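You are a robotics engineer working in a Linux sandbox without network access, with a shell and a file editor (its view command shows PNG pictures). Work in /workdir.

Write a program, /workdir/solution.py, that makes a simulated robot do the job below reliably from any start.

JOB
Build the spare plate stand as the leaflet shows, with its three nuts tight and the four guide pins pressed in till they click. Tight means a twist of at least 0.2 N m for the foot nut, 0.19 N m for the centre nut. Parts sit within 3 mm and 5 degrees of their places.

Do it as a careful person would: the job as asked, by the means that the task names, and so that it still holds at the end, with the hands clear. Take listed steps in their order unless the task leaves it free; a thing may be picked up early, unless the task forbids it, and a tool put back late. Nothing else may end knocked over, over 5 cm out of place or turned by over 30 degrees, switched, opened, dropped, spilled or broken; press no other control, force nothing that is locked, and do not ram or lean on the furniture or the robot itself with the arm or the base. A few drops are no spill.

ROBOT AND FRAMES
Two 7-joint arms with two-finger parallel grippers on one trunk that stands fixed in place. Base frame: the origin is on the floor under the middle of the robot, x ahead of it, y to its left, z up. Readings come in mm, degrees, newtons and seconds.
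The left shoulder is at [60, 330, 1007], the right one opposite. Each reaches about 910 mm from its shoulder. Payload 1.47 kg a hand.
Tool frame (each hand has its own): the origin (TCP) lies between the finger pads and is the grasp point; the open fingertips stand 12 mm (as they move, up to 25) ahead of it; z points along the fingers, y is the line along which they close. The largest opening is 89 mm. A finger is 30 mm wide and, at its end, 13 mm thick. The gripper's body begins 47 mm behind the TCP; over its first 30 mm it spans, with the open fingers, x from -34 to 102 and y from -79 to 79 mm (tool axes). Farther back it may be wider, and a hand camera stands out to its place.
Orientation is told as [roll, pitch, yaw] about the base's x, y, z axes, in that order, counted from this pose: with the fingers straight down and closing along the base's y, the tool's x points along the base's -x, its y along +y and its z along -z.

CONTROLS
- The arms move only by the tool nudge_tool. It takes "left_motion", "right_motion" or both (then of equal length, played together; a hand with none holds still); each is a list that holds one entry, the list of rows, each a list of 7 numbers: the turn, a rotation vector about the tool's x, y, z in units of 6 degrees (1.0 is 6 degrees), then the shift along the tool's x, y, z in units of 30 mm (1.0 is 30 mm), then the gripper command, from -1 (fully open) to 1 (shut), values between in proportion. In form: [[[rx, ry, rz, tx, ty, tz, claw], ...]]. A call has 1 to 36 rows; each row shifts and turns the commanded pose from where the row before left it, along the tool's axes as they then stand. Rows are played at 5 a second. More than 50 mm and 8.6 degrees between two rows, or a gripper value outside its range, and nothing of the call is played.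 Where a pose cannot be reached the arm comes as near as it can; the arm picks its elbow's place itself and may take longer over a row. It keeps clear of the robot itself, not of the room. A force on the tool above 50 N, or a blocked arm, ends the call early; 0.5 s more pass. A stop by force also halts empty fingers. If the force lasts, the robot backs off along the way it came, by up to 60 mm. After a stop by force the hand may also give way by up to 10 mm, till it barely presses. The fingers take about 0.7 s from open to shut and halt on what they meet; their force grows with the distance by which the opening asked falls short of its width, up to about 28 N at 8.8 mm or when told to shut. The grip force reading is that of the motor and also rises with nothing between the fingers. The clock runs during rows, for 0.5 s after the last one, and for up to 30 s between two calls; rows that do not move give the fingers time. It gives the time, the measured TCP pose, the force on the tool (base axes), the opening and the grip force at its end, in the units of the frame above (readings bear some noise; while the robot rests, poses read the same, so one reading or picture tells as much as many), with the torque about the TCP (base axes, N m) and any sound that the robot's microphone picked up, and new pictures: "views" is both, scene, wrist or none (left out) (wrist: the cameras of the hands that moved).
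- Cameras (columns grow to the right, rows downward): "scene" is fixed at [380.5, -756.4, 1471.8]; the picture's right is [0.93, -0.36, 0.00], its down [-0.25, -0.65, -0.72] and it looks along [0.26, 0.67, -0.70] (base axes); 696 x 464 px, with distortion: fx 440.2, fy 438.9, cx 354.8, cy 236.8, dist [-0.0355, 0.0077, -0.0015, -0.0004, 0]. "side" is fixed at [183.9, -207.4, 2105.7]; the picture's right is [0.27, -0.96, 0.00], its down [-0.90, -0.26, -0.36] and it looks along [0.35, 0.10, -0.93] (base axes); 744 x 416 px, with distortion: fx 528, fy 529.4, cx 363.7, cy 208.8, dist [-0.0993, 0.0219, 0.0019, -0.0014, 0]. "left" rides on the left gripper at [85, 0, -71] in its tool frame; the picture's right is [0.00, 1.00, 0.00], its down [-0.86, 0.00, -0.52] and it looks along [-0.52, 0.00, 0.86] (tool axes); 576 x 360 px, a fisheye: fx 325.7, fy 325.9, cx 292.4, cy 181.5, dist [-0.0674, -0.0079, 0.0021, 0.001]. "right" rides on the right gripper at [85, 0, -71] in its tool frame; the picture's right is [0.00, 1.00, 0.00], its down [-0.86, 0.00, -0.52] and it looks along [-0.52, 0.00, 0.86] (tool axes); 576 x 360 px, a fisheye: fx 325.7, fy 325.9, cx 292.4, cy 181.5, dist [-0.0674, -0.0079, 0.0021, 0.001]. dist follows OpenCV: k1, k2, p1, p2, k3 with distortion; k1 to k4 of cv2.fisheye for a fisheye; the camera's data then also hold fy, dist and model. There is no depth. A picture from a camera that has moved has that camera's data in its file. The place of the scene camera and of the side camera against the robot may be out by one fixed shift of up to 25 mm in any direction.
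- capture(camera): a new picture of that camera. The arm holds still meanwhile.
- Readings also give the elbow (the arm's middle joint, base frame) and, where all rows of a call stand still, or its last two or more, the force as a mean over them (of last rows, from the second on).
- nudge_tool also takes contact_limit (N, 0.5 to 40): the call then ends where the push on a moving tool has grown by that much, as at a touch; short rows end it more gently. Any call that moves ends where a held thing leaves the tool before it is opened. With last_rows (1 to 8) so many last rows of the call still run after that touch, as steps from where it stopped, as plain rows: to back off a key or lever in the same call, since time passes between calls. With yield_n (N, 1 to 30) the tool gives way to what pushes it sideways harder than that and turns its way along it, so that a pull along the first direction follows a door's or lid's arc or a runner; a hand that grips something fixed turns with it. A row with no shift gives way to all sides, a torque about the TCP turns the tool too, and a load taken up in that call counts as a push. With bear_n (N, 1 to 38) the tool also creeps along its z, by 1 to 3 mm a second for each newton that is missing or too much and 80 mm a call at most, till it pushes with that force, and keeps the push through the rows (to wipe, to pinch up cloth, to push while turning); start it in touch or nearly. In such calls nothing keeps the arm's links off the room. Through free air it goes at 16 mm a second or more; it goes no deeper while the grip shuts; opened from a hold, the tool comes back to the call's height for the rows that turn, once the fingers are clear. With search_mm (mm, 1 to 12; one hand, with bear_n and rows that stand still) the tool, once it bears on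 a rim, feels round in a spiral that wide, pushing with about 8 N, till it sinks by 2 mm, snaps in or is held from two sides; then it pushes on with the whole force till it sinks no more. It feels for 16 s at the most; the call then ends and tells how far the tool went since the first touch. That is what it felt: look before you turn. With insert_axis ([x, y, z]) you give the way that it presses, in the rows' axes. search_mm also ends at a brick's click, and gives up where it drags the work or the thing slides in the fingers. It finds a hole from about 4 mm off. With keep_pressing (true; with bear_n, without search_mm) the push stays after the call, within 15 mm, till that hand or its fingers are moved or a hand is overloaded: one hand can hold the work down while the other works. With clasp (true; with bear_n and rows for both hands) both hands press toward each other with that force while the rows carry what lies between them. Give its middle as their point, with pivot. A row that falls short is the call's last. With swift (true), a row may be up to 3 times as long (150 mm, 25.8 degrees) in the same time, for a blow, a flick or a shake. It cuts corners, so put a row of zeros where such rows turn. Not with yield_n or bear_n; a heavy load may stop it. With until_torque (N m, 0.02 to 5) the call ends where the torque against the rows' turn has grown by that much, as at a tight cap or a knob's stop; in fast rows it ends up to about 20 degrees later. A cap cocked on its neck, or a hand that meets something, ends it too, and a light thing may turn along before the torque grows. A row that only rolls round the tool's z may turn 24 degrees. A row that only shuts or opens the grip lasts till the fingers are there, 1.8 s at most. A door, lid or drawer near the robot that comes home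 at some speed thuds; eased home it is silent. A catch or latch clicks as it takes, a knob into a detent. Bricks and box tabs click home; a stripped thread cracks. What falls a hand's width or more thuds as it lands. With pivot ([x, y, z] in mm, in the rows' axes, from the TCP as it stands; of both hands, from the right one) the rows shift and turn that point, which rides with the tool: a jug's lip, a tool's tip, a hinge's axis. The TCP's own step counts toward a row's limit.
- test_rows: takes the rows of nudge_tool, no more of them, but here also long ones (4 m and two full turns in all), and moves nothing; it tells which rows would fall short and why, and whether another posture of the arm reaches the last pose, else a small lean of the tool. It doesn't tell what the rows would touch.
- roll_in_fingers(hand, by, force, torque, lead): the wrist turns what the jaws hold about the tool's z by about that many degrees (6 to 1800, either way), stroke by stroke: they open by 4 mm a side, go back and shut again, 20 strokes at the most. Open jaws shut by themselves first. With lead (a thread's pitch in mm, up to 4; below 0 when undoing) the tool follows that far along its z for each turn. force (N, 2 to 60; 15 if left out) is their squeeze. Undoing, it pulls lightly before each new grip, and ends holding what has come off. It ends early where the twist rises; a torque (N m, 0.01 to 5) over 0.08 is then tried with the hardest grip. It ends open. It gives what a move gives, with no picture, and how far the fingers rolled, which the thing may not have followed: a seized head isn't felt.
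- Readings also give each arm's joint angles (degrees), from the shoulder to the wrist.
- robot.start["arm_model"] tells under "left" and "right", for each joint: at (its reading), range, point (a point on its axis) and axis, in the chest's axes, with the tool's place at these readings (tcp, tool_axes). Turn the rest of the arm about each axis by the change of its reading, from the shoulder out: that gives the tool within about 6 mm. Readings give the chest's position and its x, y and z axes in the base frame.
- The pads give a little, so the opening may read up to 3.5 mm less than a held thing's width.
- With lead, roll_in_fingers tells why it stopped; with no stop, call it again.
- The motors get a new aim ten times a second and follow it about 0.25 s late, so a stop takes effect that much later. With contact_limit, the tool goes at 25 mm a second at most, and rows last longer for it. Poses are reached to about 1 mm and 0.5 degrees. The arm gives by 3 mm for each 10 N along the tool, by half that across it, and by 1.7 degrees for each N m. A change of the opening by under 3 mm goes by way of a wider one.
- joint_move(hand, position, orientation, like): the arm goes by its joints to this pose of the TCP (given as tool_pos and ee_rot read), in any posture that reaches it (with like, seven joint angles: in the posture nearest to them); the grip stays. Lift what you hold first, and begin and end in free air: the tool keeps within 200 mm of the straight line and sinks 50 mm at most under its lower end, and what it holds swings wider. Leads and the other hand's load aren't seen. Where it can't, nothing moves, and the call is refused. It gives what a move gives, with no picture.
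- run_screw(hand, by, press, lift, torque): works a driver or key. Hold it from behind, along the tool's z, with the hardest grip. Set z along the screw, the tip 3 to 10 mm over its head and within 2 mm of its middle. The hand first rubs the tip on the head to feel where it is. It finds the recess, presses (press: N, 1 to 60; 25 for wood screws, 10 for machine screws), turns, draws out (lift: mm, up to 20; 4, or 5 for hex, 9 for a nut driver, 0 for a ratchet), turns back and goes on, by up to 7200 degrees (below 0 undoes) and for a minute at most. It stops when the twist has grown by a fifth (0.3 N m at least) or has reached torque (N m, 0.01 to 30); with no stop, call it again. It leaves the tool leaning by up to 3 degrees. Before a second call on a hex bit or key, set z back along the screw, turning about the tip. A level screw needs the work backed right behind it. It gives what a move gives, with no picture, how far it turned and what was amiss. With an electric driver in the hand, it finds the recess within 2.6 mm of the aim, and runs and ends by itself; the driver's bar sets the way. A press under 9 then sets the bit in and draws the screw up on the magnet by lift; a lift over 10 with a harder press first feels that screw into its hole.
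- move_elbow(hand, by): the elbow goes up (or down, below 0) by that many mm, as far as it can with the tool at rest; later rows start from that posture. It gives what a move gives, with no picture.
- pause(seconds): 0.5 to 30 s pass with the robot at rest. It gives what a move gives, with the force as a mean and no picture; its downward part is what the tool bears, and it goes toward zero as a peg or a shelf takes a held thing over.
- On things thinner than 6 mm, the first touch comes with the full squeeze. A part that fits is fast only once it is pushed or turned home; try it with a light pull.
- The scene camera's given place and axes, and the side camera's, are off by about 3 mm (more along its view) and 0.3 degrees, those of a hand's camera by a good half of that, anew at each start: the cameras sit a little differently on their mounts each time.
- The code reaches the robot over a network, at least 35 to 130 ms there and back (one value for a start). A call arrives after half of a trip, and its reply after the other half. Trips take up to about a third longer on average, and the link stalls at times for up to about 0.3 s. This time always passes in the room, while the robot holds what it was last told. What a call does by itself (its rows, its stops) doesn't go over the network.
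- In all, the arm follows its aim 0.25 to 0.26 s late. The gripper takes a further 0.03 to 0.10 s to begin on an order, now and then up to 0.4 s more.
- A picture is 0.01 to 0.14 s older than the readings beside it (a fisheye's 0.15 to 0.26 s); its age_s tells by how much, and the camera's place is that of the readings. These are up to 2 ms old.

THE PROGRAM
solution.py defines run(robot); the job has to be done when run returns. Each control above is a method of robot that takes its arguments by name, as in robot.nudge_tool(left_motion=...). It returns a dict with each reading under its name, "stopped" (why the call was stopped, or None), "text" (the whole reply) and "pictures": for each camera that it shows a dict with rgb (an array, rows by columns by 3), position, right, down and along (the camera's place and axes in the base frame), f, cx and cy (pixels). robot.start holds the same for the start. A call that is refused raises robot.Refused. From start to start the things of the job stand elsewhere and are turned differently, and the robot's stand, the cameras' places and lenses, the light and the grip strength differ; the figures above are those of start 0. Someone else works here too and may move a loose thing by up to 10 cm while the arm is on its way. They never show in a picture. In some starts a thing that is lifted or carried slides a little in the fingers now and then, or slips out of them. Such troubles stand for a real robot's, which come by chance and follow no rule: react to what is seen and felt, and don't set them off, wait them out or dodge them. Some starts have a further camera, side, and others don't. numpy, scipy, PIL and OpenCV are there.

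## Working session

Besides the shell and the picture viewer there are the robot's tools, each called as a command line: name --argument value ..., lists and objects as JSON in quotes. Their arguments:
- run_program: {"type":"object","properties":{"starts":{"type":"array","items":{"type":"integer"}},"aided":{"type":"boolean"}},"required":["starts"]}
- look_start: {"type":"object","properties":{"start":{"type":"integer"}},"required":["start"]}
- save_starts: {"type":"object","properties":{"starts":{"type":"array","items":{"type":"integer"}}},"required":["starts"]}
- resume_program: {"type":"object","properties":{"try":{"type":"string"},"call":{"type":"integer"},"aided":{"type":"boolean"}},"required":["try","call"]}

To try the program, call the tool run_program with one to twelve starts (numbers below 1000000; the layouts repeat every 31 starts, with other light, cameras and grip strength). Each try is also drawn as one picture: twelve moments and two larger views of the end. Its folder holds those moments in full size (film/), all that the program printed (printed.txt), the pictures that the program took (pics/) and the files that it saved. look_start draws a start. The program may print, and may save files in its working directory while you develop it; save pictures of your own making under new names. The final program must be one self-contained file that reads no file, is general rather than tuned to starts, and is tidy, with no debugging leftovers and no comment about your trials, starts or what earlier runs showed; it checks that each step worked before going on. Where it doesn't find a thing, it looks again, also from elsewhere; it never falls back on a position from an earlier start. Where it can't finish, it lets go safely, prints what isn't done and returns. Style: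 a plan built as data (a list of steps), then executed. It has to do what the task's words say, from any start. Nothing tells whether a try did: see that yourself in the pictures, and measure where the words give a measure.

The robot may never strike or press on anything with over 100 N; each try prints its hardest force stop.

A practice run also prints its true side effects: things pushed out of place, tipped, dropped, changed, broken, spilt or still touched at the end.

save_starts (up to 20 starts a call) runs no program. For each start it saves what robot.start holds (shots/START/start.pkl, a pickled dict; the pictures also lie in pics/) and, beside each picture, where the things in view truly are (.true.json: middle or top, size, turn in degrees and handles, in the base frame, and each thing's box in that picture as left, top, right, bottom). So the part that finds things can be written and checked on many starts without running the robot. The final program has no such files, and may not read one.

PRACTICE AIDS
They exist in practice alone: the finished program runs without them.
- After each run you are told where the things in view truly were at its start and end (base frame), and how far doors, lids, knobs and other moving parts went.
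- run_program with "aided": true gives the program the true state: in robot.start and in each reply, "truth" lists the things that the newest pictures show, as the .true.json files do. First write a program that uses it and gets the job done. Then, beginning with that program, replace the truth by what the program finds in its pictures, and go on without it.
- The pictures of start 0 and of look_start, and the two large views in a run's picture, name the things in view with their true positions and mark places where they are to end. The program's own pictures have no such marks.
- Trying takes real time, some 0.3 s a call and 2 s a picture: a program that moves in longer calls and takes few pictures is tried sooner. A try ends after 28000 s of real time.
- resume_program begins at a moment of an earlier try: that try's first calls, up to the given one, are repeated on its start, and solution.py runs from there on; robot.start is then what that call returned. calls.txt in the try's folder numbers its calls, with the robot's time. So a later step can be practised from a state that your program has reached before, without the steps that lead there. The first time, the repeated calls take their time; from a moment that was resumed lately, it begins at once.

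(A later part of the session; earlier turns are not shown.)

```bash
cd /workdir; cat dev/src/e_bench.py; cat dev/debug.py
```

```text
# ---------------------------------------------------------------- what is where

@dataclass(eq=False)
class Bench:
    """The model of the table and of all things on it."""
    things: list = field(default_factory=list)
    last_seen: dict = field(default_factory=dict)
    room: Solids = block((200, 1500), (-1500, 1500), (TABLE - 100, TABLE))
    xs: tuple = (200.0, 1150.0)
    ys: tuple = (-850.0, 850.0)

    def all(self, kind, loose=None):
        return [thing for thing in self.things if thing.kind.upright is kind and loose in (None, thing.loose)]

    @property
    def pieces(self):
        """The base and what has been built on it."""
        return [thing for thing in self.things if thing.kind in (BASE, *PARTS) and not thing.loose]

    def missing(self, kinds):
        return [kind for kind in kinds if len(self.all(kind)) < kind.count]

    def forget(self, thing):
        self.things.remove(thing)
        self.last_seen[thing.kind.upright] = np.append(thing.place[:2], TABLE)

    def solids(self, *but):
        return union(thing.solids for thing in self.things if thing not in but)

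    def obstacles(self, *but):
        """The room and all things but those named, the loose ones with a margin round them."""
        return self.room + union(thing.solids.grown(2.0 * (thing.loose and thing.kind is not REST))
                                 for thing in self.things if thing not in but)

    def pits(self):
        """The places above which a part that slipped would be lost: round the table's edge, and the column's open top."""
        (near, _), (right, left), heights = self.xs, self.ys, (0, 2000)
        found = (block((0, near + 40), (-1500, 1500), heights) + block((0, 1500), (-1500, right + 40), heights)
                 + block((0, 1500), (left - 40, 1500), heights))
        return found if self.all(SLIDE, loose=False) else found + union(
            slab(110, 80, heights).at(column.pose) for column in self.all(COLUMN, loose=False))

    def top_near(self, place):
        """The height of the highest thing within 50 mm of the vertical through a place."""
        points = union(thing.solids for thing in self.things if norm((thing.place - place)[:2]) < thing.kind.radius + 50).skin(8)
        return points[norm(points[:, :2] - place[:2], axis=1) < 50, 2].max(initial=TABLE)

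    def measure_room(self, views):
        """Finds the table's edges, the wall behind it and the leaflet's sloping board."""
        chart = Chart(views, self.xs, self.ys)
        table = cv2.morphologyEx(np.uint8(chart.share(0, ("table",))[0] > 0.3), cv2.MORPH_OPEN, np.ones((3, 3)))
        _, regions, stats, _ = cv2.connectedComponentsWithStats(table)
        cells = chart.grid[regions == 1 + stats[1:, cv2.CC_STAT_AREA].argmax()]
        self.xs, self.ys = (tuple(np.percentile(cells[:, axis], (0.2, 99.8))) for axis in (0, 1))
        self.room += block((self.xs[1], self.xs[1] + 200), (-1500, 1500), (0, 2000))
        self.discover(views, [LEAFLET], threshold=1.1)
        for leaflet in self.all(LEAFLET):
            facing = leaflet.pose @ frame(yaw=0 if leaflet.pose[0, 1] > 0 else 180)
            self.things.append(Thing(LEAFLET_BOARD, facing, loose=False))

    def discover(self, views, kinds, around=None, threshold=1.42, enough=1.7):
        """Looks in the views for the missing things of these kinds, all over the table or near a point. Returns those found."""
        xs, ys = (self.xs[0] - 30, self.xs[1] + 30), (self.ys[0] - 30, self.ys[1] + 30)
        if around is not None:
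            xs, ys = ((min(max(low, at - 240), high - 240), max(min(high, at + 240), low + 240)) for (low, high), at in zip((xs, ys), around))
        chart, known = Chart(views, xs, ys), len(self.things)
        for thing in self.things:
            chart.leave_out(thing)
        for kind in kinds:
            while self.missing([kind]) and (thing := self.best_match(chart, kind, threshold, enough)):
                self.things.append(thing)
                chart.leave_out(thing)
        return self.things[known:]

    def ways_to_lie(self, part, views):
        """The kinds and heights as which a part may turn up, each with the doubt that is due to it. One view can tell only the usual."""
        usual = 8 if part is CARRIER else 0
        yield part, usual, 0
        if part in PARTS and len(views) > 1:
            for lift in (0, 8, 18, 175) if self.all(SLIDE, loose=False) else (0, 8, 18):
                for kind in (part, *FALLEN):
                    if kind.upright is part and (kind, lift) != (part, usual):
                        yield kind, lift, 0.1 if lift else 0.02

    def best_match(self, chart, part, threshold, enough):
        """The thing of this kind that best explains colours and edges, or None if no score passes the threshold."""
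        best = None
        for kind, lift, doubt in self.ways_to_lie(part, chart.views):
            for match, pose in chart.candidates(kind, lift):
                for shift in (0, 7, -7) if kind.turns == 1 and match > 0.8 else (0,):
                    if match > 0.6 and match + 1 - doubt > threshold and not (best and threshold > enough):
                        thing = Thing(kind, pose @ frame((shift, 0, 0)), loose=part not in (BASE, LEAFLET))
                        thing.pose, support = self.fit(thing, chart.views, 8)
                        if match + support - doubt > threshold and self.could_lie(thing):
                            best, threshold = thing, match + support - doubt
            if best and threshold > enough - doubt:
                break
        return best

    def could_lie(self, thing):
        """Whether a thing could lie like this, neither inside anything nor in mid-air."""
        solids, skin = self.solids(), apply(thing.pose, thing.kind.skin)
        is_borne = not thing.is_propped or thing.kind is CARRIER or solids.distance(skin).min() < 5
        return is_borne and skin[:, 2].min() > TABLE - 4 and np.mean(solids.distance(apply(thing.pose, thing.kind.core)) < 0) < 0.15

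    def move_stand(self, thing, pose):
        """Takes a new sighting of one piece of the stand for a move of all of it."""
        change = frame(pose[:3, 3] * (1, 1, 0), heading(pose[:3, 0])) @ inv(frame(thing.place * (1, 1, 0), heading(thing.pose[:3, 0])))
        for piece in self.pieces:
            piece.pose = change @ piece.pose
        thing.pose = pose

    def track_stand(self, views):
        """Follows the stand, as a whole, if it has been pushed a little. Returns False if the views should show it and don't."""
        pieces, pose = self.pieces, self.all(BASE)[0].pose
        stand = Thing(Kind("stand", (), *(union(getattr(piece.kind, part).at(inv(pose) @ piece.pose) for piece in pieces)
                                          for part in ("solids", "holes", "faint")), bevel=BASE.bevel), pose)
        others = self.solids(*pieces)
        if sum(len(outline(stand.kind, pose, view, others)[0]) for view in views) < 30:
            DEV["stand"] = "hidden",
            return True
        found, support = refine(stand.kind, pose, views, others, (2, 2, 0.2, 0.05, 0.05, 1), CLOSE)
        for shift in itertools.product((0, 8, -8), (0, 8, -8), (0,)) if support < 0.55 else ():
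            trial = refine(stand.kind, pose @ frame(shift), views, others, (6, 6, 0.2, 0.05, 0.05, 4), WIDE)
            if trial[1] > max(support + 0.05, 0.65):
                found, support = trial
        DEV["stand"] = support, six(inv(pose) @ found)
        if support > 0.45:
            self.move_stand(stand, found)
        return support > 0.45

    def find_stand(self, views):
        """Finds the stand again by its base after it has been moved. Returns whether it could."""
        base, blank = self.all(BASE)[0], Bench()
        for found in blank.discover(views, [BASE], base.place, threshold=1.1):
            self.move_stand(base, min(found.pose, found.pose @ frame(yaw=180), key=lambda pose: turn_between(pose, base.pose)))
        return self.track_stand(views)

    def fit(self, thing, views, slack):
        """The pose of a thing on the table that best meets the views, and how well they confirm it."""
        lean = slack / 2 * thing.is_propped
        freedom = (slack, slack, lean, lean, lean, 0 if thing.kind.is_round else slack)
        distance = min(norm(view.pose[:3, 3] - thing.place) for view in views)
        first = np.clip(slack * 325 / distance, 6, 14)
        return refine(thing.kind, thing.pose, views, self.solids(thing), freedom, (first, first * 0.6, 3, 2, 2))

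    def share(self, thing, view, colours):
        """The share of a thing's upper faces at which a view shows one of the colours; nan if it shows too little of them."""
        points = apply(thing.pose, thing.kind.skin)
        solids = thing.solids
        points = points[(solids.distance(points + (0, 0, 1)) > 0.7) & (solids.distance(points - (0, 0, 1)) <= 0.01)]
        seen = view.shows(points + (0, 0, 0.5), self.solids(thing) + solids)
        return view.has_colour(points[seen], colours).mean() if seen.sum() >= max(4, 0.3 * len(points)) else np.nan

    def shows_holes(self, rail, view):
        """Whether a rail that was taken for upright shows the holes of its underside on top."""
        for end in (1, -1):
            points = apply(rail.pose, [(end * x, y, RAIL.height + 0.5) for x, y in ((54, 0), (46, 0), (48, 5), (48, -5))])
            if view.shows(points, self.solids()).all():
                hole, *around = view.sample(view.project(points)[None])[0].sum(axis=1)
                if hole < 0.8 * min(around):
                    return True
        return False

    def shows_wrong_face(self, nut, view):
        """Whether a nut shows another face than expected. Only its top has a brass ring round the hole."""
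        pose, circle = nut.pose @ nut.kind.posture, np.array([frame(yaw=yaw)[:3, 0] for yaw in range(0, 360, 15)])
        eye = apply(inv(pose), view.pose[:3, 3])
        top_shows = eye[2] > 0
        middle = np.array([0, 0, nut.kind.upright.height + 0.2 if top_shows else -0.2])
        points = apply(pose, middle + np.array([4.5 * circle, 8 * circle]))
        if abs(eye[2]) < 0.45 * norm(eye) or not view.shows(points[0], self.solids(nut)).all():
            return False
        colours = 2 * np.log(view.sample(view.project(points)))
        ring, face = np.median(colours[..., ::2] - colours[..., 1:2], axis=1)
        return (norm(ring - face) > 0.08) != top_shows

    def shows_wrong_end(self, pin, view):
        """Whether a lying pin shows more red at its metal peg than at its nose. A hidden end counts as half red."""
        pose, reds = pin.pose @ pin.kind.posture, []
        for heights in ((1, 4), (PIN.height - 5, PIN.height - 2)):
            points = apply(pose, rod(3, heights).skin(1))
            toward_eye = view.pose[:3, 3] - points
            seen = view.shows(points + 9 * toward_eye / norm(toward_eye, axis=1, keepdims=True), self.solids())
            reds.append(view.has_colour(points, PIN.colours).mean() if seen.all() else 0.5)
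        return reds[0] > reds[1] + 0.25

    def turn_over(self, thing, view):
        """Turns a part over in the model if the view shows that it lies the other way. Returns whether it did."""
        test = self.shows_wrong_face if thing.kind.upright in NUTS else {RAIL: self.shows_holes, LYING_PIN: self.shows_wrong_end}.get(thing.kind)
        if not (test and test(thing, view)):
            return False
        if thing.kind in OTHER_WAY_UP:
            thing.kind = OTHER_WAY_UP[thing.kind]
        else:
            thing.pose = thing.pose @ frame(yaw=180)
        return True

    def review(self, view):
        """Forgets the loose things that the view shows to have left their places, and looks for them nearby."""
        gone = [thing for thing in self.things
                if thing.loose and norm(thing.place - view.pose[:3, 3]) < 520 and self.share(thing, view, ("table",)) > 0.55]
        for thing in gone:
            self.forget(thing)
        for thing in gone:
            self.discover([view], [thing.kind.upright], thing.place, threshold=1.7)
        return gone


# ======== dev only
import pickle, time, base64, zlib, traceback, sys
np.set_printoptions(precision=2, suppress=True, linewidth=200)
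LOG = []
DEV = dict(calls=CALL0, job=None, t=0, truth={})
def note(*a):
    print(f"  [{DEV['calls']} {DEV['t']:.0f}]", *[np.round(x, 2) if isinstance(x, (float, np.ndarray)) else x for x in a], flush=True)
def six(P):
    return np.r_[P[:3, 3], Rotation.from_matrix(P[:3, :3]).as_euler('xyz', degrees=True)]
class Spy:
    def __init__(s, robot): s.r = robot; s.start = robot.start; s.Refused = robot.Refused
    def __getattr__(s, name):
        def call(**k):
            r = getattr(s.r, name)(**k); DEV['calls'] += 1; DEV['t'] = r.get('time', DEV['t']) or DEV['t']
            h = 'left' if 'left_motion' in k else 'right' if 'right_motion' in k else k.get('hand') or (DEV['job'].arm.hand if DEV['job'].arm else 'left')
            if name == 'capture':
                DEV['pic'] = r['pictures'][k['camera']]; DEV['truth'] = r.get('truth')
            else:
                extra = [l[:160] for l in r['text'].split('\n') if l and not l.startswith(('left_', 'right_', 'time', 'chest', 'left joints', 'right joints', 'stopped in', 'stops so far'))]
                opts = {a: b for a, b in k.items() if 'motion' not in a and a not in ('hand', 'like', 'position', 'orientation')}
                n = len(k[h + '_motion'][0]) if name == 'nudge_tool' else ''
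                msg = f"{name[:5]} {h[0]}{n} {opts or ''} {r[h + '_tool_pos']} {r[h + '_ee_rot']} F{r[h + '_ft_force']} T{r[h + '_torque']} w{r[h + '_gripper_width']} {r[h + '_finger_force']} J{[round(j) for j in r[h + '_joint angles'][:3]]} {(r['stopped'] or '').replace('stopped in ', 'STOP ').replace(' hand', '').replace('the force on the tool changed by as much as was asked', 'contact').replace('; the commanded pose is now the measured one', '')[:170]} {extra or ''}"
                CALLS.write(f"{DEV['calls']} {DEV['t']} {msg}\n"); CALLS.flush()
            return r
        return call
CALLS = open('trace.txt', 'w')
_print = print
def print(*a, **k):
    k.pop('flush', None); _print(*a, **k, file=CALLS); CALLS.flush()
    if not (a and str(a[0]).startswith('  [')): _print(*a, **k)
_look = Arm.look
def look(self):
    v = _look(self); j = DEV['job']
    LOG.append(dict(call=DEV['calls'], hand=self.hand, pic=DEV['pic'], pose=self.pose, width=self.width, mount=self.mount, offset=self.offset, truth=DEV['truth'], by=sys._getframe(1).f_code.co_name,
                    things=[(t.kind.name, t.pose.copy(), t.loose, t is j.load) for t in j.bench.things]))
    return v
Arm.look = look
_refine = refine
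def refine(kind, pose, views, *a, **k):
    P, s = _refine(kind, pose, views, *a, **k)
    who = sys._getframe(1).f_code.co_name; who2 = sys._getframe(2).f_code.co_name
    if who2 not in ('discover', 'best_match') and who != 'track_stand' and who != 'see_load' and who2 != 'see_load':
        ref = k.get('pivot', frame(pose[:3, 3])); ref = frame(pose[:3, 3]) @ np.block([[ref[:3, :3], np.zeros((3, 1))], [np.zeros((1, 3)), np.ones((1, 1))]])
        note('fit', who2, who, kind.name, six(P), 'change', six(inv(ref) @ P @ inv(pose) @ ref), 'sup', float(s))
        if LOG: LOG[-1].setdefault('fits', []).append((kind.name, pose.copy(), P.copy(), s, who))
    return P, s
_see = Job.see_load
def see_load(self, view):
    guess = self.arm.pose @ inv(self.usual_grasp); ref = frame(guess[:3, 3], tool_angles(self.arm.pose)[0]); s = -1.0
    try:
        return _see(self, view)
    finally:
        P = self.load.pose; s = DEV['support']
        tr = [(t['centre'], t['yaw'], t['tilt']) for t in DEV['truth'] or [] if t['name'].split()[-1] == self.load.kind.name.split()[-1] and norm(np.array(t['centre']) - apply(P, (0, 0, self.load.kind.height / 2))) < 45]
        note('load', self.load.kind.name, 'change', six(inv(ref) @ P @ inv(guess) @ ref), 'sup', float(s), 'mid', apply(P, (0, 0, self.load.kind.height / 2)), *tr)
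        LOG[-1].setdefault('fits', []).append((self.load.kind.name, guess.copy(), P.copy(), s, 'load'))
Job.see_load = see_load
_plan_move = plan_move
def plan_move(*a, **k):
    t = time.process_time(); m = _plan_move(*a, **k)
    if m: note('plan', m.purpose, m.hand, m.thing.kind.name, six(m.thing.pose), 'lean', tool_angles(m.grip.pose)[1], 'cost', float(m.cost), 'goal', m.goal[:3, 3], 'cpu', time.process_time() - t)
    return m
_discover = Bench.discover
def discover(self, views, kinds, *a, **k):
    t = time.process_time(); found = _discover(self, views, kinds, *a, **k)
    note('discover', sys._getframe(1).f_code.co_name, len(views), [k.name for k in kinds] if len(kinds) < 5 else '', '->', *[f'{f.kind.name} {six(f.pose).round(0)}' for f in found if len(kinds) < 5], 'cpu', time.process_time() - t)
    return found
Bench.discover = discover
KINDS = {k.name: k for k in globals().values() if isinstance(k, Kind)}
def seats(): return list({id(d): d for st in FULL_PLAN for d in st[2:] if isinstance(d, Seat)}.values())
def freeze(job):
    b = job.bench
    return dict(things=[(t.kind.name, t.pose, t.loose) for t in b.things], room=(b.room.poses, b.room.halves, b.room.rounds), xs=b.xs, ys=b.ys,
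                seated={(s.kind.name, s.place): b.things.index(t) for s, t in job.seated.items() if t in b.things}, arm=job.arm and job.arm.hand,
                arms={h: (a.opening, a.mount, a.offset) for h, a in job.arms.items()}, fast=[(s.kind.name, s.place) for s in job.fast], last={k.name: v for k, v in b.last_seen.items()})
def thaw(job, d):
    b = job.bench; b.things = [Thing(KINDS[n], p, l) for n, p, l in d['things']]; b.room = Solids(*d['room']); b.xs, b.ys = d['xs'], d['ys']
    job.seated = {s: b.things[d['seated'][s.kind.name, s.place]] for s in seats() if (s.kind.name, s.place) in d['seated']}
    job.arm = job.arms.get(d['arm'], job.arm); job.fast = {s for s in seats() if (s.kind.name, s.place) in d.get('fast', [])}; b.last_seen = {KINDS[k]: v for k, v in d.get('last', {}).items()}
    for h, a in job.arms.items(): a.opening, a.mount, a.offset = d['arms'][h]
FULL_PLAN = list(PLAN); STATES = {}
def wrapped(i, title, action):
    def f(job, *d):
        print(f"STEP {i} call {DEV['calls']} t {DEV['t']:.0f} real {time.time() - T0:.0f} {title}", flush=True) if VERBOSE else note(f'STEP {i} {title}')
        STATES.setdefault(i, (DEV['calls'], freeze(job))); pickle.dump(STATES, open('states.pkl', 'wb'))
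        action(job, *d)
        if i == 1:
            for t in job.bench.things: note(t.kind.name, six(t.pose))
            note('mounts', *[np.r_[six(a.mount), a.offset] for a in job.arms.values()])
    return f
PLAN = [(st[0], wrapped(i, st[0], st[1]), *st[2:]) for i, st in enumerate(PLAN) if i not in SKIP and FIRST <= i < (LAST or 99)]
_init = Job.__init__
def init(self, robot):
    _init(self, robot); DEV['job'] = self
    if STATE: thaw(self, pickle.loads(zlib.decompress(base64.b64decode(STATE))))
Job.__init__ = init
_run = run
def run(robot):
    global T0
    T0 = time.time()
    try:
        (EXPERIMENT if 'EXPERIMENT' in globals() else _run)(Spy(robot))
    except Exception:
        print(traceback.format_exc()[-500:])
    print(f"END call {DEV['calls']} t {DEV['t']:.0f} real {time.time() - T0:.0f} cpu {time.process_time():.0f}")
    try: STATES['end'] = (DEV['calls'], freeze(DEV['job'])); pickle.dump(STATES, open('states.pkl', 'wb'))
    except Exception: pass
    for e in LOG: e['pic'] = dict(e['pic'], rgb=cv2.imencode('.png', np.asarray(e['pic']['rgb'], np.uint8))[1])
    pickle.dump(LOG, open('views.pkl', 'wb'))
```

```bash
cd /workdir; ls runs | tail -15; grep -n "STEP [4567] " runs/031_start90/trace.txt; awk '/STEP 5 /,/STEP 6 /' runs/031_start90/trace.txt | cut -c1-220 | head -90
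```

```text
030_start72
030_start73
030_start76
031_start78
031_start79
031_start80
031_start82
031_start83
031_start84
031_start85
031_start86
031_start87
031_start88
031_start89
031_start90
95:  [76 146] STEP 4 put on the first foot nut
128:  [101 182] STEP 5 tighten the first foot nut
257:  [223 452] STEP 6 put on the second foot nut
277:  [239 477] STEP 6 put on the second foot nut
360:  [313 618] STEP 6 put on the second foot nut
421:  [364 702] STEP 7 tighten the second foot nut
  [101 182] STEP 5 tighten the first foot nut
  [101 182] strokes left 39.0 124.22 64.22 104.22
102 191.1 nudge l29  [529.7, 109.3, 818.3] [-0.3, 39.1, 104.0] F[0.7, -0.6, 0.2] T[0.05, 0.01, -0.02] w40.1 0.0 J[22, 17, -5]  
103 192.2 pause l {'seconds': 0.5} [528.6, 110.0, 817.6] [-0.3, 39.1, 104.0] F[-0.6, -0.3, 0.3] T[0.0, 0.0, 0.03] w40.1 0.0 J[22, 17, -5]  
  [104 192] stand 0.79 [ 0.54  0.03 -0.   -0.    0.    0.01]
  [104 192] fit tighten sight_stand base [530.02  24.75 739.79  -0.     0.01  89.93] change [-0.16 -0.74 -0.04 -0.   -0.   -0.12] sup 1.0
105 194.4 nudge l2 {'contact_limit': 8} [530.7, 109.7, 794.5] [0.2, 38.7, 104.3] F[0.3, 0.2, -0.1] T[-0.02, 0.01, 0.01] w40.1 0.1 J[24, 21, -7]  
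106 195.8 nudge l4  [525.3, 106.1, 794.0] [0.3, 39.3, 124.4] F[0.0, -1.3, 0.1] T[0.02, 0.01, -0.03] w40.1 0.0 J[27, 18, -3]  
107 198.6 nudge l10 {'until_torque': 0.22} [532.9, 109.0, 792.6] [-0.1, 38.6, 64.3] F[0.3, 0.9, -0.2] T[0.01, -0.04, 0.0] w27.5 28.2 J[18, 32, -7]  
108 201.3 nudge l9  [526.7, 108.8, 792.2] [-0.1, 38.8, 124.1] F[0.9, -0.3, -0.7] T[0.01, -0.02, 0.01] w39.8 0.0 J[26, 18, -2]  
109 204.2 nudge l10 {'until_torque': 0.22} [532.2, 107.9, 793.1] [0.0, 38.9, 64.4] F[-1.4, -1.6, 0.2] T[-0.01, -0.09, 0.03] w27.6 27.8 J[18, 32, -8]  
110 206.9 nudge l9  [525.9, 108.9, 793.7] [-0.2, 39.2, 124.3] F[0.2, -0.1, -0.3] T[0.02, 0.01, 0.02] w39.8 0.1 J[25, 18, -1]  
111 209.9 nudge l10 {'until_torque': 0.22} [532.8, 108.3, 793.3] [0.3, 38.9, 64.2] F[-2.3, 2.0, 4.0] T[0.04, 0.06, -0.02] w27.6 27.1 J[18, 32, -7]  
112 213.0 nudge l9  [527.1, 108.5, 793.0] [-0.2, 39.0, 124.2] F[0.4, 0.4, 0.0] T[-0.01, -0.01, -0.01] w39.7 0.0 J[24, 18, 0]  
113 215.8 nudge l10 {'until_torque': 0.22} [532.3, 107.7, 793.2] [0.3, 39.1, 64.2] F[-0.6, -0.4, 0.4] T[0.07, 0.07, 0.02] w27.5 27.8 J[17, 33, -6]  
114 218.5 nudge l9  [525.6, 108.4, 792.4] [0.3, 38.9, 124.0] F[-0.1, -0.1, 0.4] T[-0.02, 0.02, 0.02] w40.3 0.1 J[23, 18, 1]  
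115 221.8 nudge l10 {'until_torque': 0.22} [532.8, 108.3, 792.2] [0.3, 39.0, 64.3] F[-5.2, 0.4, 0.8] T[0.06, 0.11, -0.04] w27.3 27.4 J[16, 33, -6]  
116 224.8 nudge l9  [527.6, 109.4, 793.3] [-0.1, 39.0, 124.6] F[1.0, -0.5, -0.4] T[-0.02, 0.04, 0.02] w39.4 0.0 J[23, 18, 2]  
117 227.7 nudge l10 {'until_torque': 0.22} [532.3, 108.0, 793.1] [0.1, 38.8, 64.0] F[-1.3, 3.7, 0.8] T[0.11, 0.09, 0.03] w27.5 27.7 J[16, 32, -5]  
118 230.3 nudge l9  [525.8, 107.7, 793.5] [0.1, 39.1, 124.2] F[0.5, -0.4, -0.3] T[-0.03, 0.0, 0.04] w39.7 0.1 J[22, 18, 2]  
119 233.2 nudge l10 {'until_torque': 0.22} [532.2, 107.5, 793.4] [0.3, 39.1, 64.3] F[-4.0, -0.4, 1.4] T[0.13, 0.13, -0.01] w27.7 28.0 J[16, 32, -5]  
120 235.8 nudge l9  [527.7, 108.2, 792.3] [-0.3, 39.0, 123.7] F[0.0, -0.3, 0.2] T[0.0, 0.02, 0.02] w40.5 0.0 J[22, 19, 3]  
121 238.7 nudge l10 {'until_torque': 0.22} [531.8, 106.8, 793.1] [0.3, 39.1, 64.6] F[0.3, -4.5, -0.9] T[-0.03, -0.06, 0.0] w27.5 28.2 J[15, 32, -4]  
122 241.7 nudge l9  [525.7, 108.2, 793.6] [0.4, 39.1, 124.9] F[-0.5, -0.4, 0.8] T[0.01, 0.01, 0.01] w39.7 0.0 J[21, 18, 3]  
123 244.6 nudge l10 {'until_torque': 0.22} [532.2, 108.0, 792.1] [0.4, 38.9, 64.0] F[-3.3, -1.1, 1.0] T[0.12, 0.11, -0.04] w27.5 27.9 J[15, 33, -4]  
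124 247.4 nudge l9  [526.9, 108.8, 792.8] [-0.1, 39.0, 123.9] F[-1.3, -0.2, -0.1] T[0.01, -0.01, -0.02] w39.4 0.0 J[20, 18, 4]  
125 250.4 nudge l10 {'until_torque': 0.22} [532.2, 107.6, 792.6] [0.3, 38.8, 64.1] F[-4.8, -0.9, 3.6] T[0.01, 0.02, -0.01] w27.6 27.7 J[14, 32, -3]  
126 253.5 nudge l9  [527.5, 108.4, 792.3] [-0.1, 39.1, 124.4] F[0.3, -0.2, 0.0] T[0.01, -0.03, 0.0] w39.3 0.0 J[20, 19, 5]  
127 256.4 nudge l10 {'until_torque': 0.22} [532.0, 107.3, 793.2] [0.5, 38.7, 64.0] F[-2.9, -1.3, -0.4] T[-0.02, -0.07, -0.02] w27.4 27.9 J[13, 32, -2]  
128 259.0 nudge l9  [526.9, 109.1, 793.1] [0.0, 38.7, 123.9] F[-0.5, -0.3, -1.3] T[0.01, 0.02, 0.02] w39.4 0.0 J[19, 18, 6]  
129 261.9 nudge l10 {'until_torque': 0.22} [532.0, 107.9, 794.1] [0.2, 39.0, 64.3] F[-3.0, 1.1, 1.7] T[0.07, 0.11, 0.01] w27.8 28.1 J[13, 32, -2]  
130 264.5 nudge l9  [526.2, 107.6, 794.6] [0.1, 39.3, 124.3] F[0.1, -0.4, 0.1] T[-0.03, -0.05, 0.0] w39.6 0.0 J[18, 18, 6]  
131 267.6 nudge l10 {'until_torque': 0.22} [531.8, 107.4, 792.2] [0.0, 38.7, 64.3] F[-2.3, -3.0, 0.1] T[-0.03, -0.07, -0.01] w27.5 27.7 J[12, 32, -1]  
132 270.3 nudge l9  [526.1, 109.2, 793.2] [-0.4, 38.9, 124.1] F[0.0, -0.3, -0.4] T[0.03, 0.04, -0.01] w39.7 0.0 J[18, 18, 7]  
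133 273.3 nudge l10 {'until_torque': 0.22} [532.1, 107.1, 793.3] [0.6, 39.3, 64.2] F[-5.1, 0.4, 4.5] T[0.15, 0.16, 0.01] w27.6 28.3 J[12, 32, 0]  
134 276.5 nudge l9  [527.4, 108.0, 792.5] [0.1, 38.9, 124.1] F[0.1, 0.6, 0.6] T[0.01, -0.02, 0.06] w40.4 0.0 J[17, 19, 7]  
135 279.6 nudge l10 {'until_torque': 0.22} [532.2, 108.3, 793.2] [0.3, 38.9, 64.1] F[-0.3, 0.0, 3.4] T[-0.02, 0.01, 0.0] w27.4 27.6 J[10, 32, 2]  
136 282.2 nudge l9  [526.4, 108.9, 792.5] [-0.1, 39.1, 124.1] F[-0.6, -0.6, 0.2] T[0.01, -0.04, 0.04] w39.6 0.0 J[16, 19, 8]  
137 285.3 nudge l10 {'until_torque': 0.22} [531.8, 107.5, 792.4] [0.3, 38.9, 64.3] F[-1.3, -3.2, 0.0] T[-0.04, -0.1, 0.03] w27.2 28.2 J[9, 32, 2]  
138 287.9 nudge l9  [527.2, 108.3, 793.1] [-0.1, 39.0, 124.2] F[-0.5, -0.3, -0.6] T[-0.01, 0.01, -0.01] w40.5 0.1 J[16, 19, 9]  
139 291.0 nudge l10 {'until_torque': 0.22} [531.8, 107.9, 792.9] [0.6, 39.2, 64.3] F[-0.8, -1.9, -0.3] T[-0.03, -0.03, -0.02] w27.5 27.3 J[9, 32, 3]  
140 293.6 nudge l9  [526.3, 109.0, 793.0] [0.1, 38.9, 124.2] F[-1.2, -0.1, 0.0] T[0.01, 0.0, -0.01] w39.6 0.1 J[13, 19, 11]  
141 296.4 nudge l10 {'until_torque': 0.22} [531.2, 106.4, 793.3] [0.4, 39.2, 64.3] F[-1.7, -4.0, 1.7] T[-0.06, -0.09, 0.07] w27.0 28.1 J[9, 32, 3]  
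142 300.1 nudge l9  [527.1, 107.3, 792.6] [0.2, 39.1, 124.4] F[0.0, -0.1, -0.1] T[-0.02, 0.0, -0.04] w39.2 0.0 J[14, 19, 11]  
143 303.0 nudge l10 {'until_torque': 0.22} [531.8, 107.5, 792.6] [0.4, 39.1, 64.2] F[-0.4, -3.0, 0.1] T[0.02, 0.01, 0.0] w27.1 28.5 J[7, 32, 5]  
144 305.6 nudge l9  [526.3, 109.0, 793.5] [0.0, 38.6, 124.4] F[0.1, -0.5, -0.2] T[0.05, -0.01, 0.0] w40.6 0.0 J[14, 18, 11]  
145 308.3 nudge l10 {'until_torque': 0.22} [529.1, 108.3, 793.8] [0.2, 39.3, 93.2] F[0.8, -0.6, 0.1] T[0.01, 0.0, -0.01] w27.2 27.9 J[9, 23, 6] STOP row 8 (left): the torque grew by the amount asked 
146 310.2 nudge l5  [526.7, 107.4, 793.4] [0.1, 38.8, 124.5] F[0.0, -0.9, 1.0] T[0.0, 0.04, 0.03] w38.9 0.0 J[13, 19, 12]  
147 311.4 nudge l1  [526.8, 107.1, 793.0] [0.1, 38.7, 124.4] F[-0.2, 0.2, 0.4] T[0.02, 0.02, 0.02] w27.2 28.1 J[13, 19, 12]  
148 312.2 nudge l1  [527.1, 107.3, 793.0] [0.1, 38.8, 119.7] F[-1.4, -1.0, 0.7] T[-0.02, 0.0, 0.02] w27.2 28.1 J[12, 19, 12]  
149 313.1 nudge l1  [527.3, 107.5, 793.0] [0.1, 38.8, 114.8] F[-0.4, -0.5, -2.2] T[0.06, -0.06, 0.0] w27.2 28.4 J[11, 19, 11]  
150 313.9 nudge l1  [527.6, 107.7, 792.9] [0.0, 38.8, 109.7] F[1.2, -1.1, -0.4] T[-0.03, -0.06, 0.02] w27.2 27.9 J[10, 20, 10]  
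151 314.9 nudge l1  [528.1, 108.0, 792.9] [0.1, 38.9, 104.6] F[0.2, -2.4, 0.2] T[0.02, 0.04, -0.04] w27.2 27.9 J[9, 20, 9]  
152 315.7 nudge l1  [528.5, 108.1, 792.9] [0.2, 39.0, 99.9] F[2.1, -1.8, -0.1] T[0.01, 0.02, 0.01] w27.2 27.9 J[9, 22, 8]  
153 316.6 nudge l1  [529.1, 108.0, 792.8] [0.3, 38.9, 94.5] F[-1.4, -1.1, 0.6] T[-0.06, 0.02, -0.01] w27.2 27.9 J[8, 23, 7]  
154 317.4 nudge l1  [529.5, 108.0, 792.8] [0.3, 38.8, 89.9] F[-0.7, -1.1, 0.8] T[-0.03, 0.01, 0.01] w27.2 28.0 J[8, 24, 7]  
155 318.2 nudge l1  [529.9, 108.0, 792.7] [0.3, 38.8, 85.0] F[-0.5, -0.3, 0.6] T[-0.04, -0.02, 0.04] w27.2 27.6 J[7, 25, 6]  
156 319.1 nudge l1  [530.3, 107.9, 792.7] [0.3, 38.7, 79.8] F[1.0, -0.7, 0.3] T[-0.02, -0.04, -0.01] w27.2 28.1 J[7, 27, 6]  
157 319.9 nudge l1  [530.8, 107.7, 792.9] [0.2, 38.7, 74.8] F[-1.9, 0.8, -0.6] T[0.0, -0.01, -0.03] w27.2 28.2 J[7, 28, 6]  
158 320.8 nudge l1  [531.2, 107.5, 792.9] [0.2, 38.7, 69.8] F[-1.9, 0.2, 1.0] T[-0.01, -0.02, 0.01] w27.2 28.5 J[7, 30, 6]  
159 322.4 nudge l1  [531.3, 107.2, 792.9] [0.2, 38.6, 64.7] F[1.5, -0.4, -4.2] T[0.01, -0.08, 0.01] w27.2 28.2 J[7, 32, 6]  
  [159 322] twists 3.25 [ 0.03  0.    0.02 -0.04  0.   -0.    0.01  0.04 -0.02 -0.02  0.02  0.  ]
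160 326.0 nudge l9  [527.4, 108.8, 794.2] [0.1, 39.3, 124.1] F[0.0, 1.0, 0.7] T[0.01, -0.02, -0.02] w40.3 0.2 J[10, 19, 14]  
161 329.1 nudge l10 {'until_torque': 0.22} [531.5, 107.5, 792.4] [0.3, 38.9, 64.2] F[-1.6, -1.5, 2.9] T[0.07, 0.01, -0.01] w27.1 28.2 J[7, 32, 5]  
162 331.7 nudge l9  [526.5, 107.8, 793.2] [-0.2, 38.9, 124.2] F[-0.3, -0.4, -0.2] T[-0.02, 0.04, 0.0] w40.4 0.1 J[11, 19, 14]  
163 334.7 nudge l10 {'until_torque': 0.22} [532.1, 108.3, 791.5] [0.6, 39.0, 64.5] F[-1.7, -1.5, 0.2] T[0.23, 0.21, 0.03] w27.1 27.5 J[5, 33, 7]  
164 337.6 nudge l9  [527.2, 108.8, 792.3] [0.2, 39.3, 124.4] F[0.3, -0.3, 0.2] T[0.0, 0.01, 0.0] w40.4 0.1 J[8, 19, 17]  
165 341.2 nudge l10 {'until_torque': 0.22} [531.4, 108.1, 792.2] [0.2, 38.6, 64.1] F[0.8, 0.1, -2.9] T[-0.08, -0.13, 0.02] w27.4 28.0 J[5, 32, 7]  
166 344.6 nudge l9  [526.3, 108.2, 792.2] [-0.1, 39.0, 124.0] F[0.1, 0.3, 0.6] T[0.01, 0.02, 0.01] w39.3 0.0 J[9, 19, 16]  
167 347.4 nudge l10 {'until_torque': 0.22} [531.5, 107.8, 793.6] [0.6, 38.7, 64.6] F[-1.5, -2.3, -0.8] T[-0.05, -0.08, 0.01] w27.3 27.9 J[4, 32, 9]  
168 350.1 nudge l9  [526.5, 109.1, 794.7] [0.1, 38.8, 124.3] F[0.7, -0.3, 0.1] T[0.04, -0.01, 0.05] w39.3 0.1 J[6, 19, 19]  
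169 351.6 nudge l10 {'until_torque': 0.22} [526.8, 106.9, 792.6] [0.3, 38.8, 122.5] F[-0.5, 1.2, -0.3] T[0.01, -0.01, 0.04] w27.1 28.2 J[6, 19, 19] STOP row 4 (left): the torque grew by the amount asked 
170 352.8 nudge l2  [526.8, 107.7, 792.9] [0.2, 38.8, 124.1] F[0.1, 0.0, -0.2] T[-0.03, 0.01, 0.0] w40.5 0.1 J[6, 19, 19]  
171 353.9 nudge l1  [526.1, 107.2, 793.0] [0.3, 38.8, 124.1] F[-1.3, -0.8, 0.4] T[-0.04, 0.03, -0.04] w26.9 27.5 J[6, 19, 19]  
172 355.5 nudge l1  [526.5, 107.4, 793.0] [0.4, 38.9, 119.5] F[1.2, -0.2, -3.0] T[0.0, 0.15, 0.03] w26.9 28.4 J[5, 19, 18]  
173 356.3 nudge l1  [526.7, 107.6, 792.9] [0.3, 38.9, 114.5] F[0.1, 0.4, 0.6] T[0.11, 0.17, 0.01] w26.9 28.3 J[5, 20, 17]  
174 357.1 nudge l1  [527.1, 107.7, 792.9] [0.3, 38.8, 109.6] F[-0.2, 0.5, -0.8] T[0.18, 0.18, -0.02] w26.9 27.6 J[4, 20, 16]  
175 358.0 nudge l1  [527.4, 108.0, 792.8] [0.4, 38.7, 104.7] F[-2.0, 1.1, 0.0] T[0.14, 0.32, 0.0] w26.9 27.7 J[4, 21, 15]  
176 358.8 nudge l1  [527.8, 108.1, 792.8] [0.4, 38.8, 99.5] F[-3.0, -0.5, 0.2] T[0.16, 0.23, -0.03] w26.9 28.5 J[3, 22, 14]  
177 359.7 nudge l1  [528.4, 108.1, 792.9] [0.4, 38.8, 94.5] F[0.6, -1.6, 0.4] T[0.12, 0.23, -0.03] w26.9 27.2 J[3, 23, 13]  
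178 360.5 nudge l1  [528.8, 108.0, 792.9] [0.3, 38.7, 89.4] F[0.5, -0.6, -0.1] T[0.07, 0.03, 0.02] w26.9 27.9 J[2, 24, 12]  
179 361.4 nudge l1  [529.3, 107.9, 792.7] [0.4, 38.8, 84.5] F[-1.2, -2.8, 0.1] T[0.0, 0.02, -0.02] w26.9 27.6 J[2, 26, 12]  
180 362.2 nudge l1  [529.7, 107.7, 792.7] [0.3, 38.7, 79.4] F[-0.7, -1.6, 1.5] T[0.01, 0.31, -0.02] w26.9 27.7 J[2, 27, 12]  
181 363.1 nudge l1  [529.8, 107.7, 792.7] [0.4, 38.7, 74.7] F[2.8, -2.8, -0.4] T[0.13, 0.22, 0.01] w26.9 28.2 J[2, 29, 11]  
182 363.9 nudge l1  [530.3, 107.6, 792.7] [0.4, 38.7, 69.3] F[0.7, -0.7, 0.1] T[0.18, 0.22, 0.04] w26.9 28.1 J[2, 31, 11]  
183 365.5 nudge l1  [530.8, 107.6, 792.7] [0.6, 38.7, 64.8] F[-2.8, 2.2, 1.1] T[0.22, 0.27, 0.03] w26.9 28.1 J[2, 32, 11]  
  [183 366] twists 4.11 [ 0.03  0.01 -0.02  0.01 -0.01 -0.03  0.02 -0.01 -0.02 -0.    0.04  0.05]
184 368.1 nudge l9  [526.9, 107.7, 793.0] [-0.6, 39.5, 123.7] F[0.6, 0.7, 0.4] T[-0.02, -0.03, 0.03] w40.2 0.0 J[4, 20, 21]  
185 371.0 nudge l10 {'until_torque': 0.22} [530.2, 106.4, 793.7] [0.7, 39.3, 64.5] F[-5.3, -0.8, 5.5] T[0.12, 0.17, -0.01] w27.2 28.0 J[0, 33, 13]  
186 374.1 nudge l9  [528.0, 108.4, 792.4] [0.0, 39.0, 124.2] F[0.4, 0.3, -0.8] T[-0.01, -0.01, -0.03] w40.6 0.0 J[2, 20, 24]  
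```

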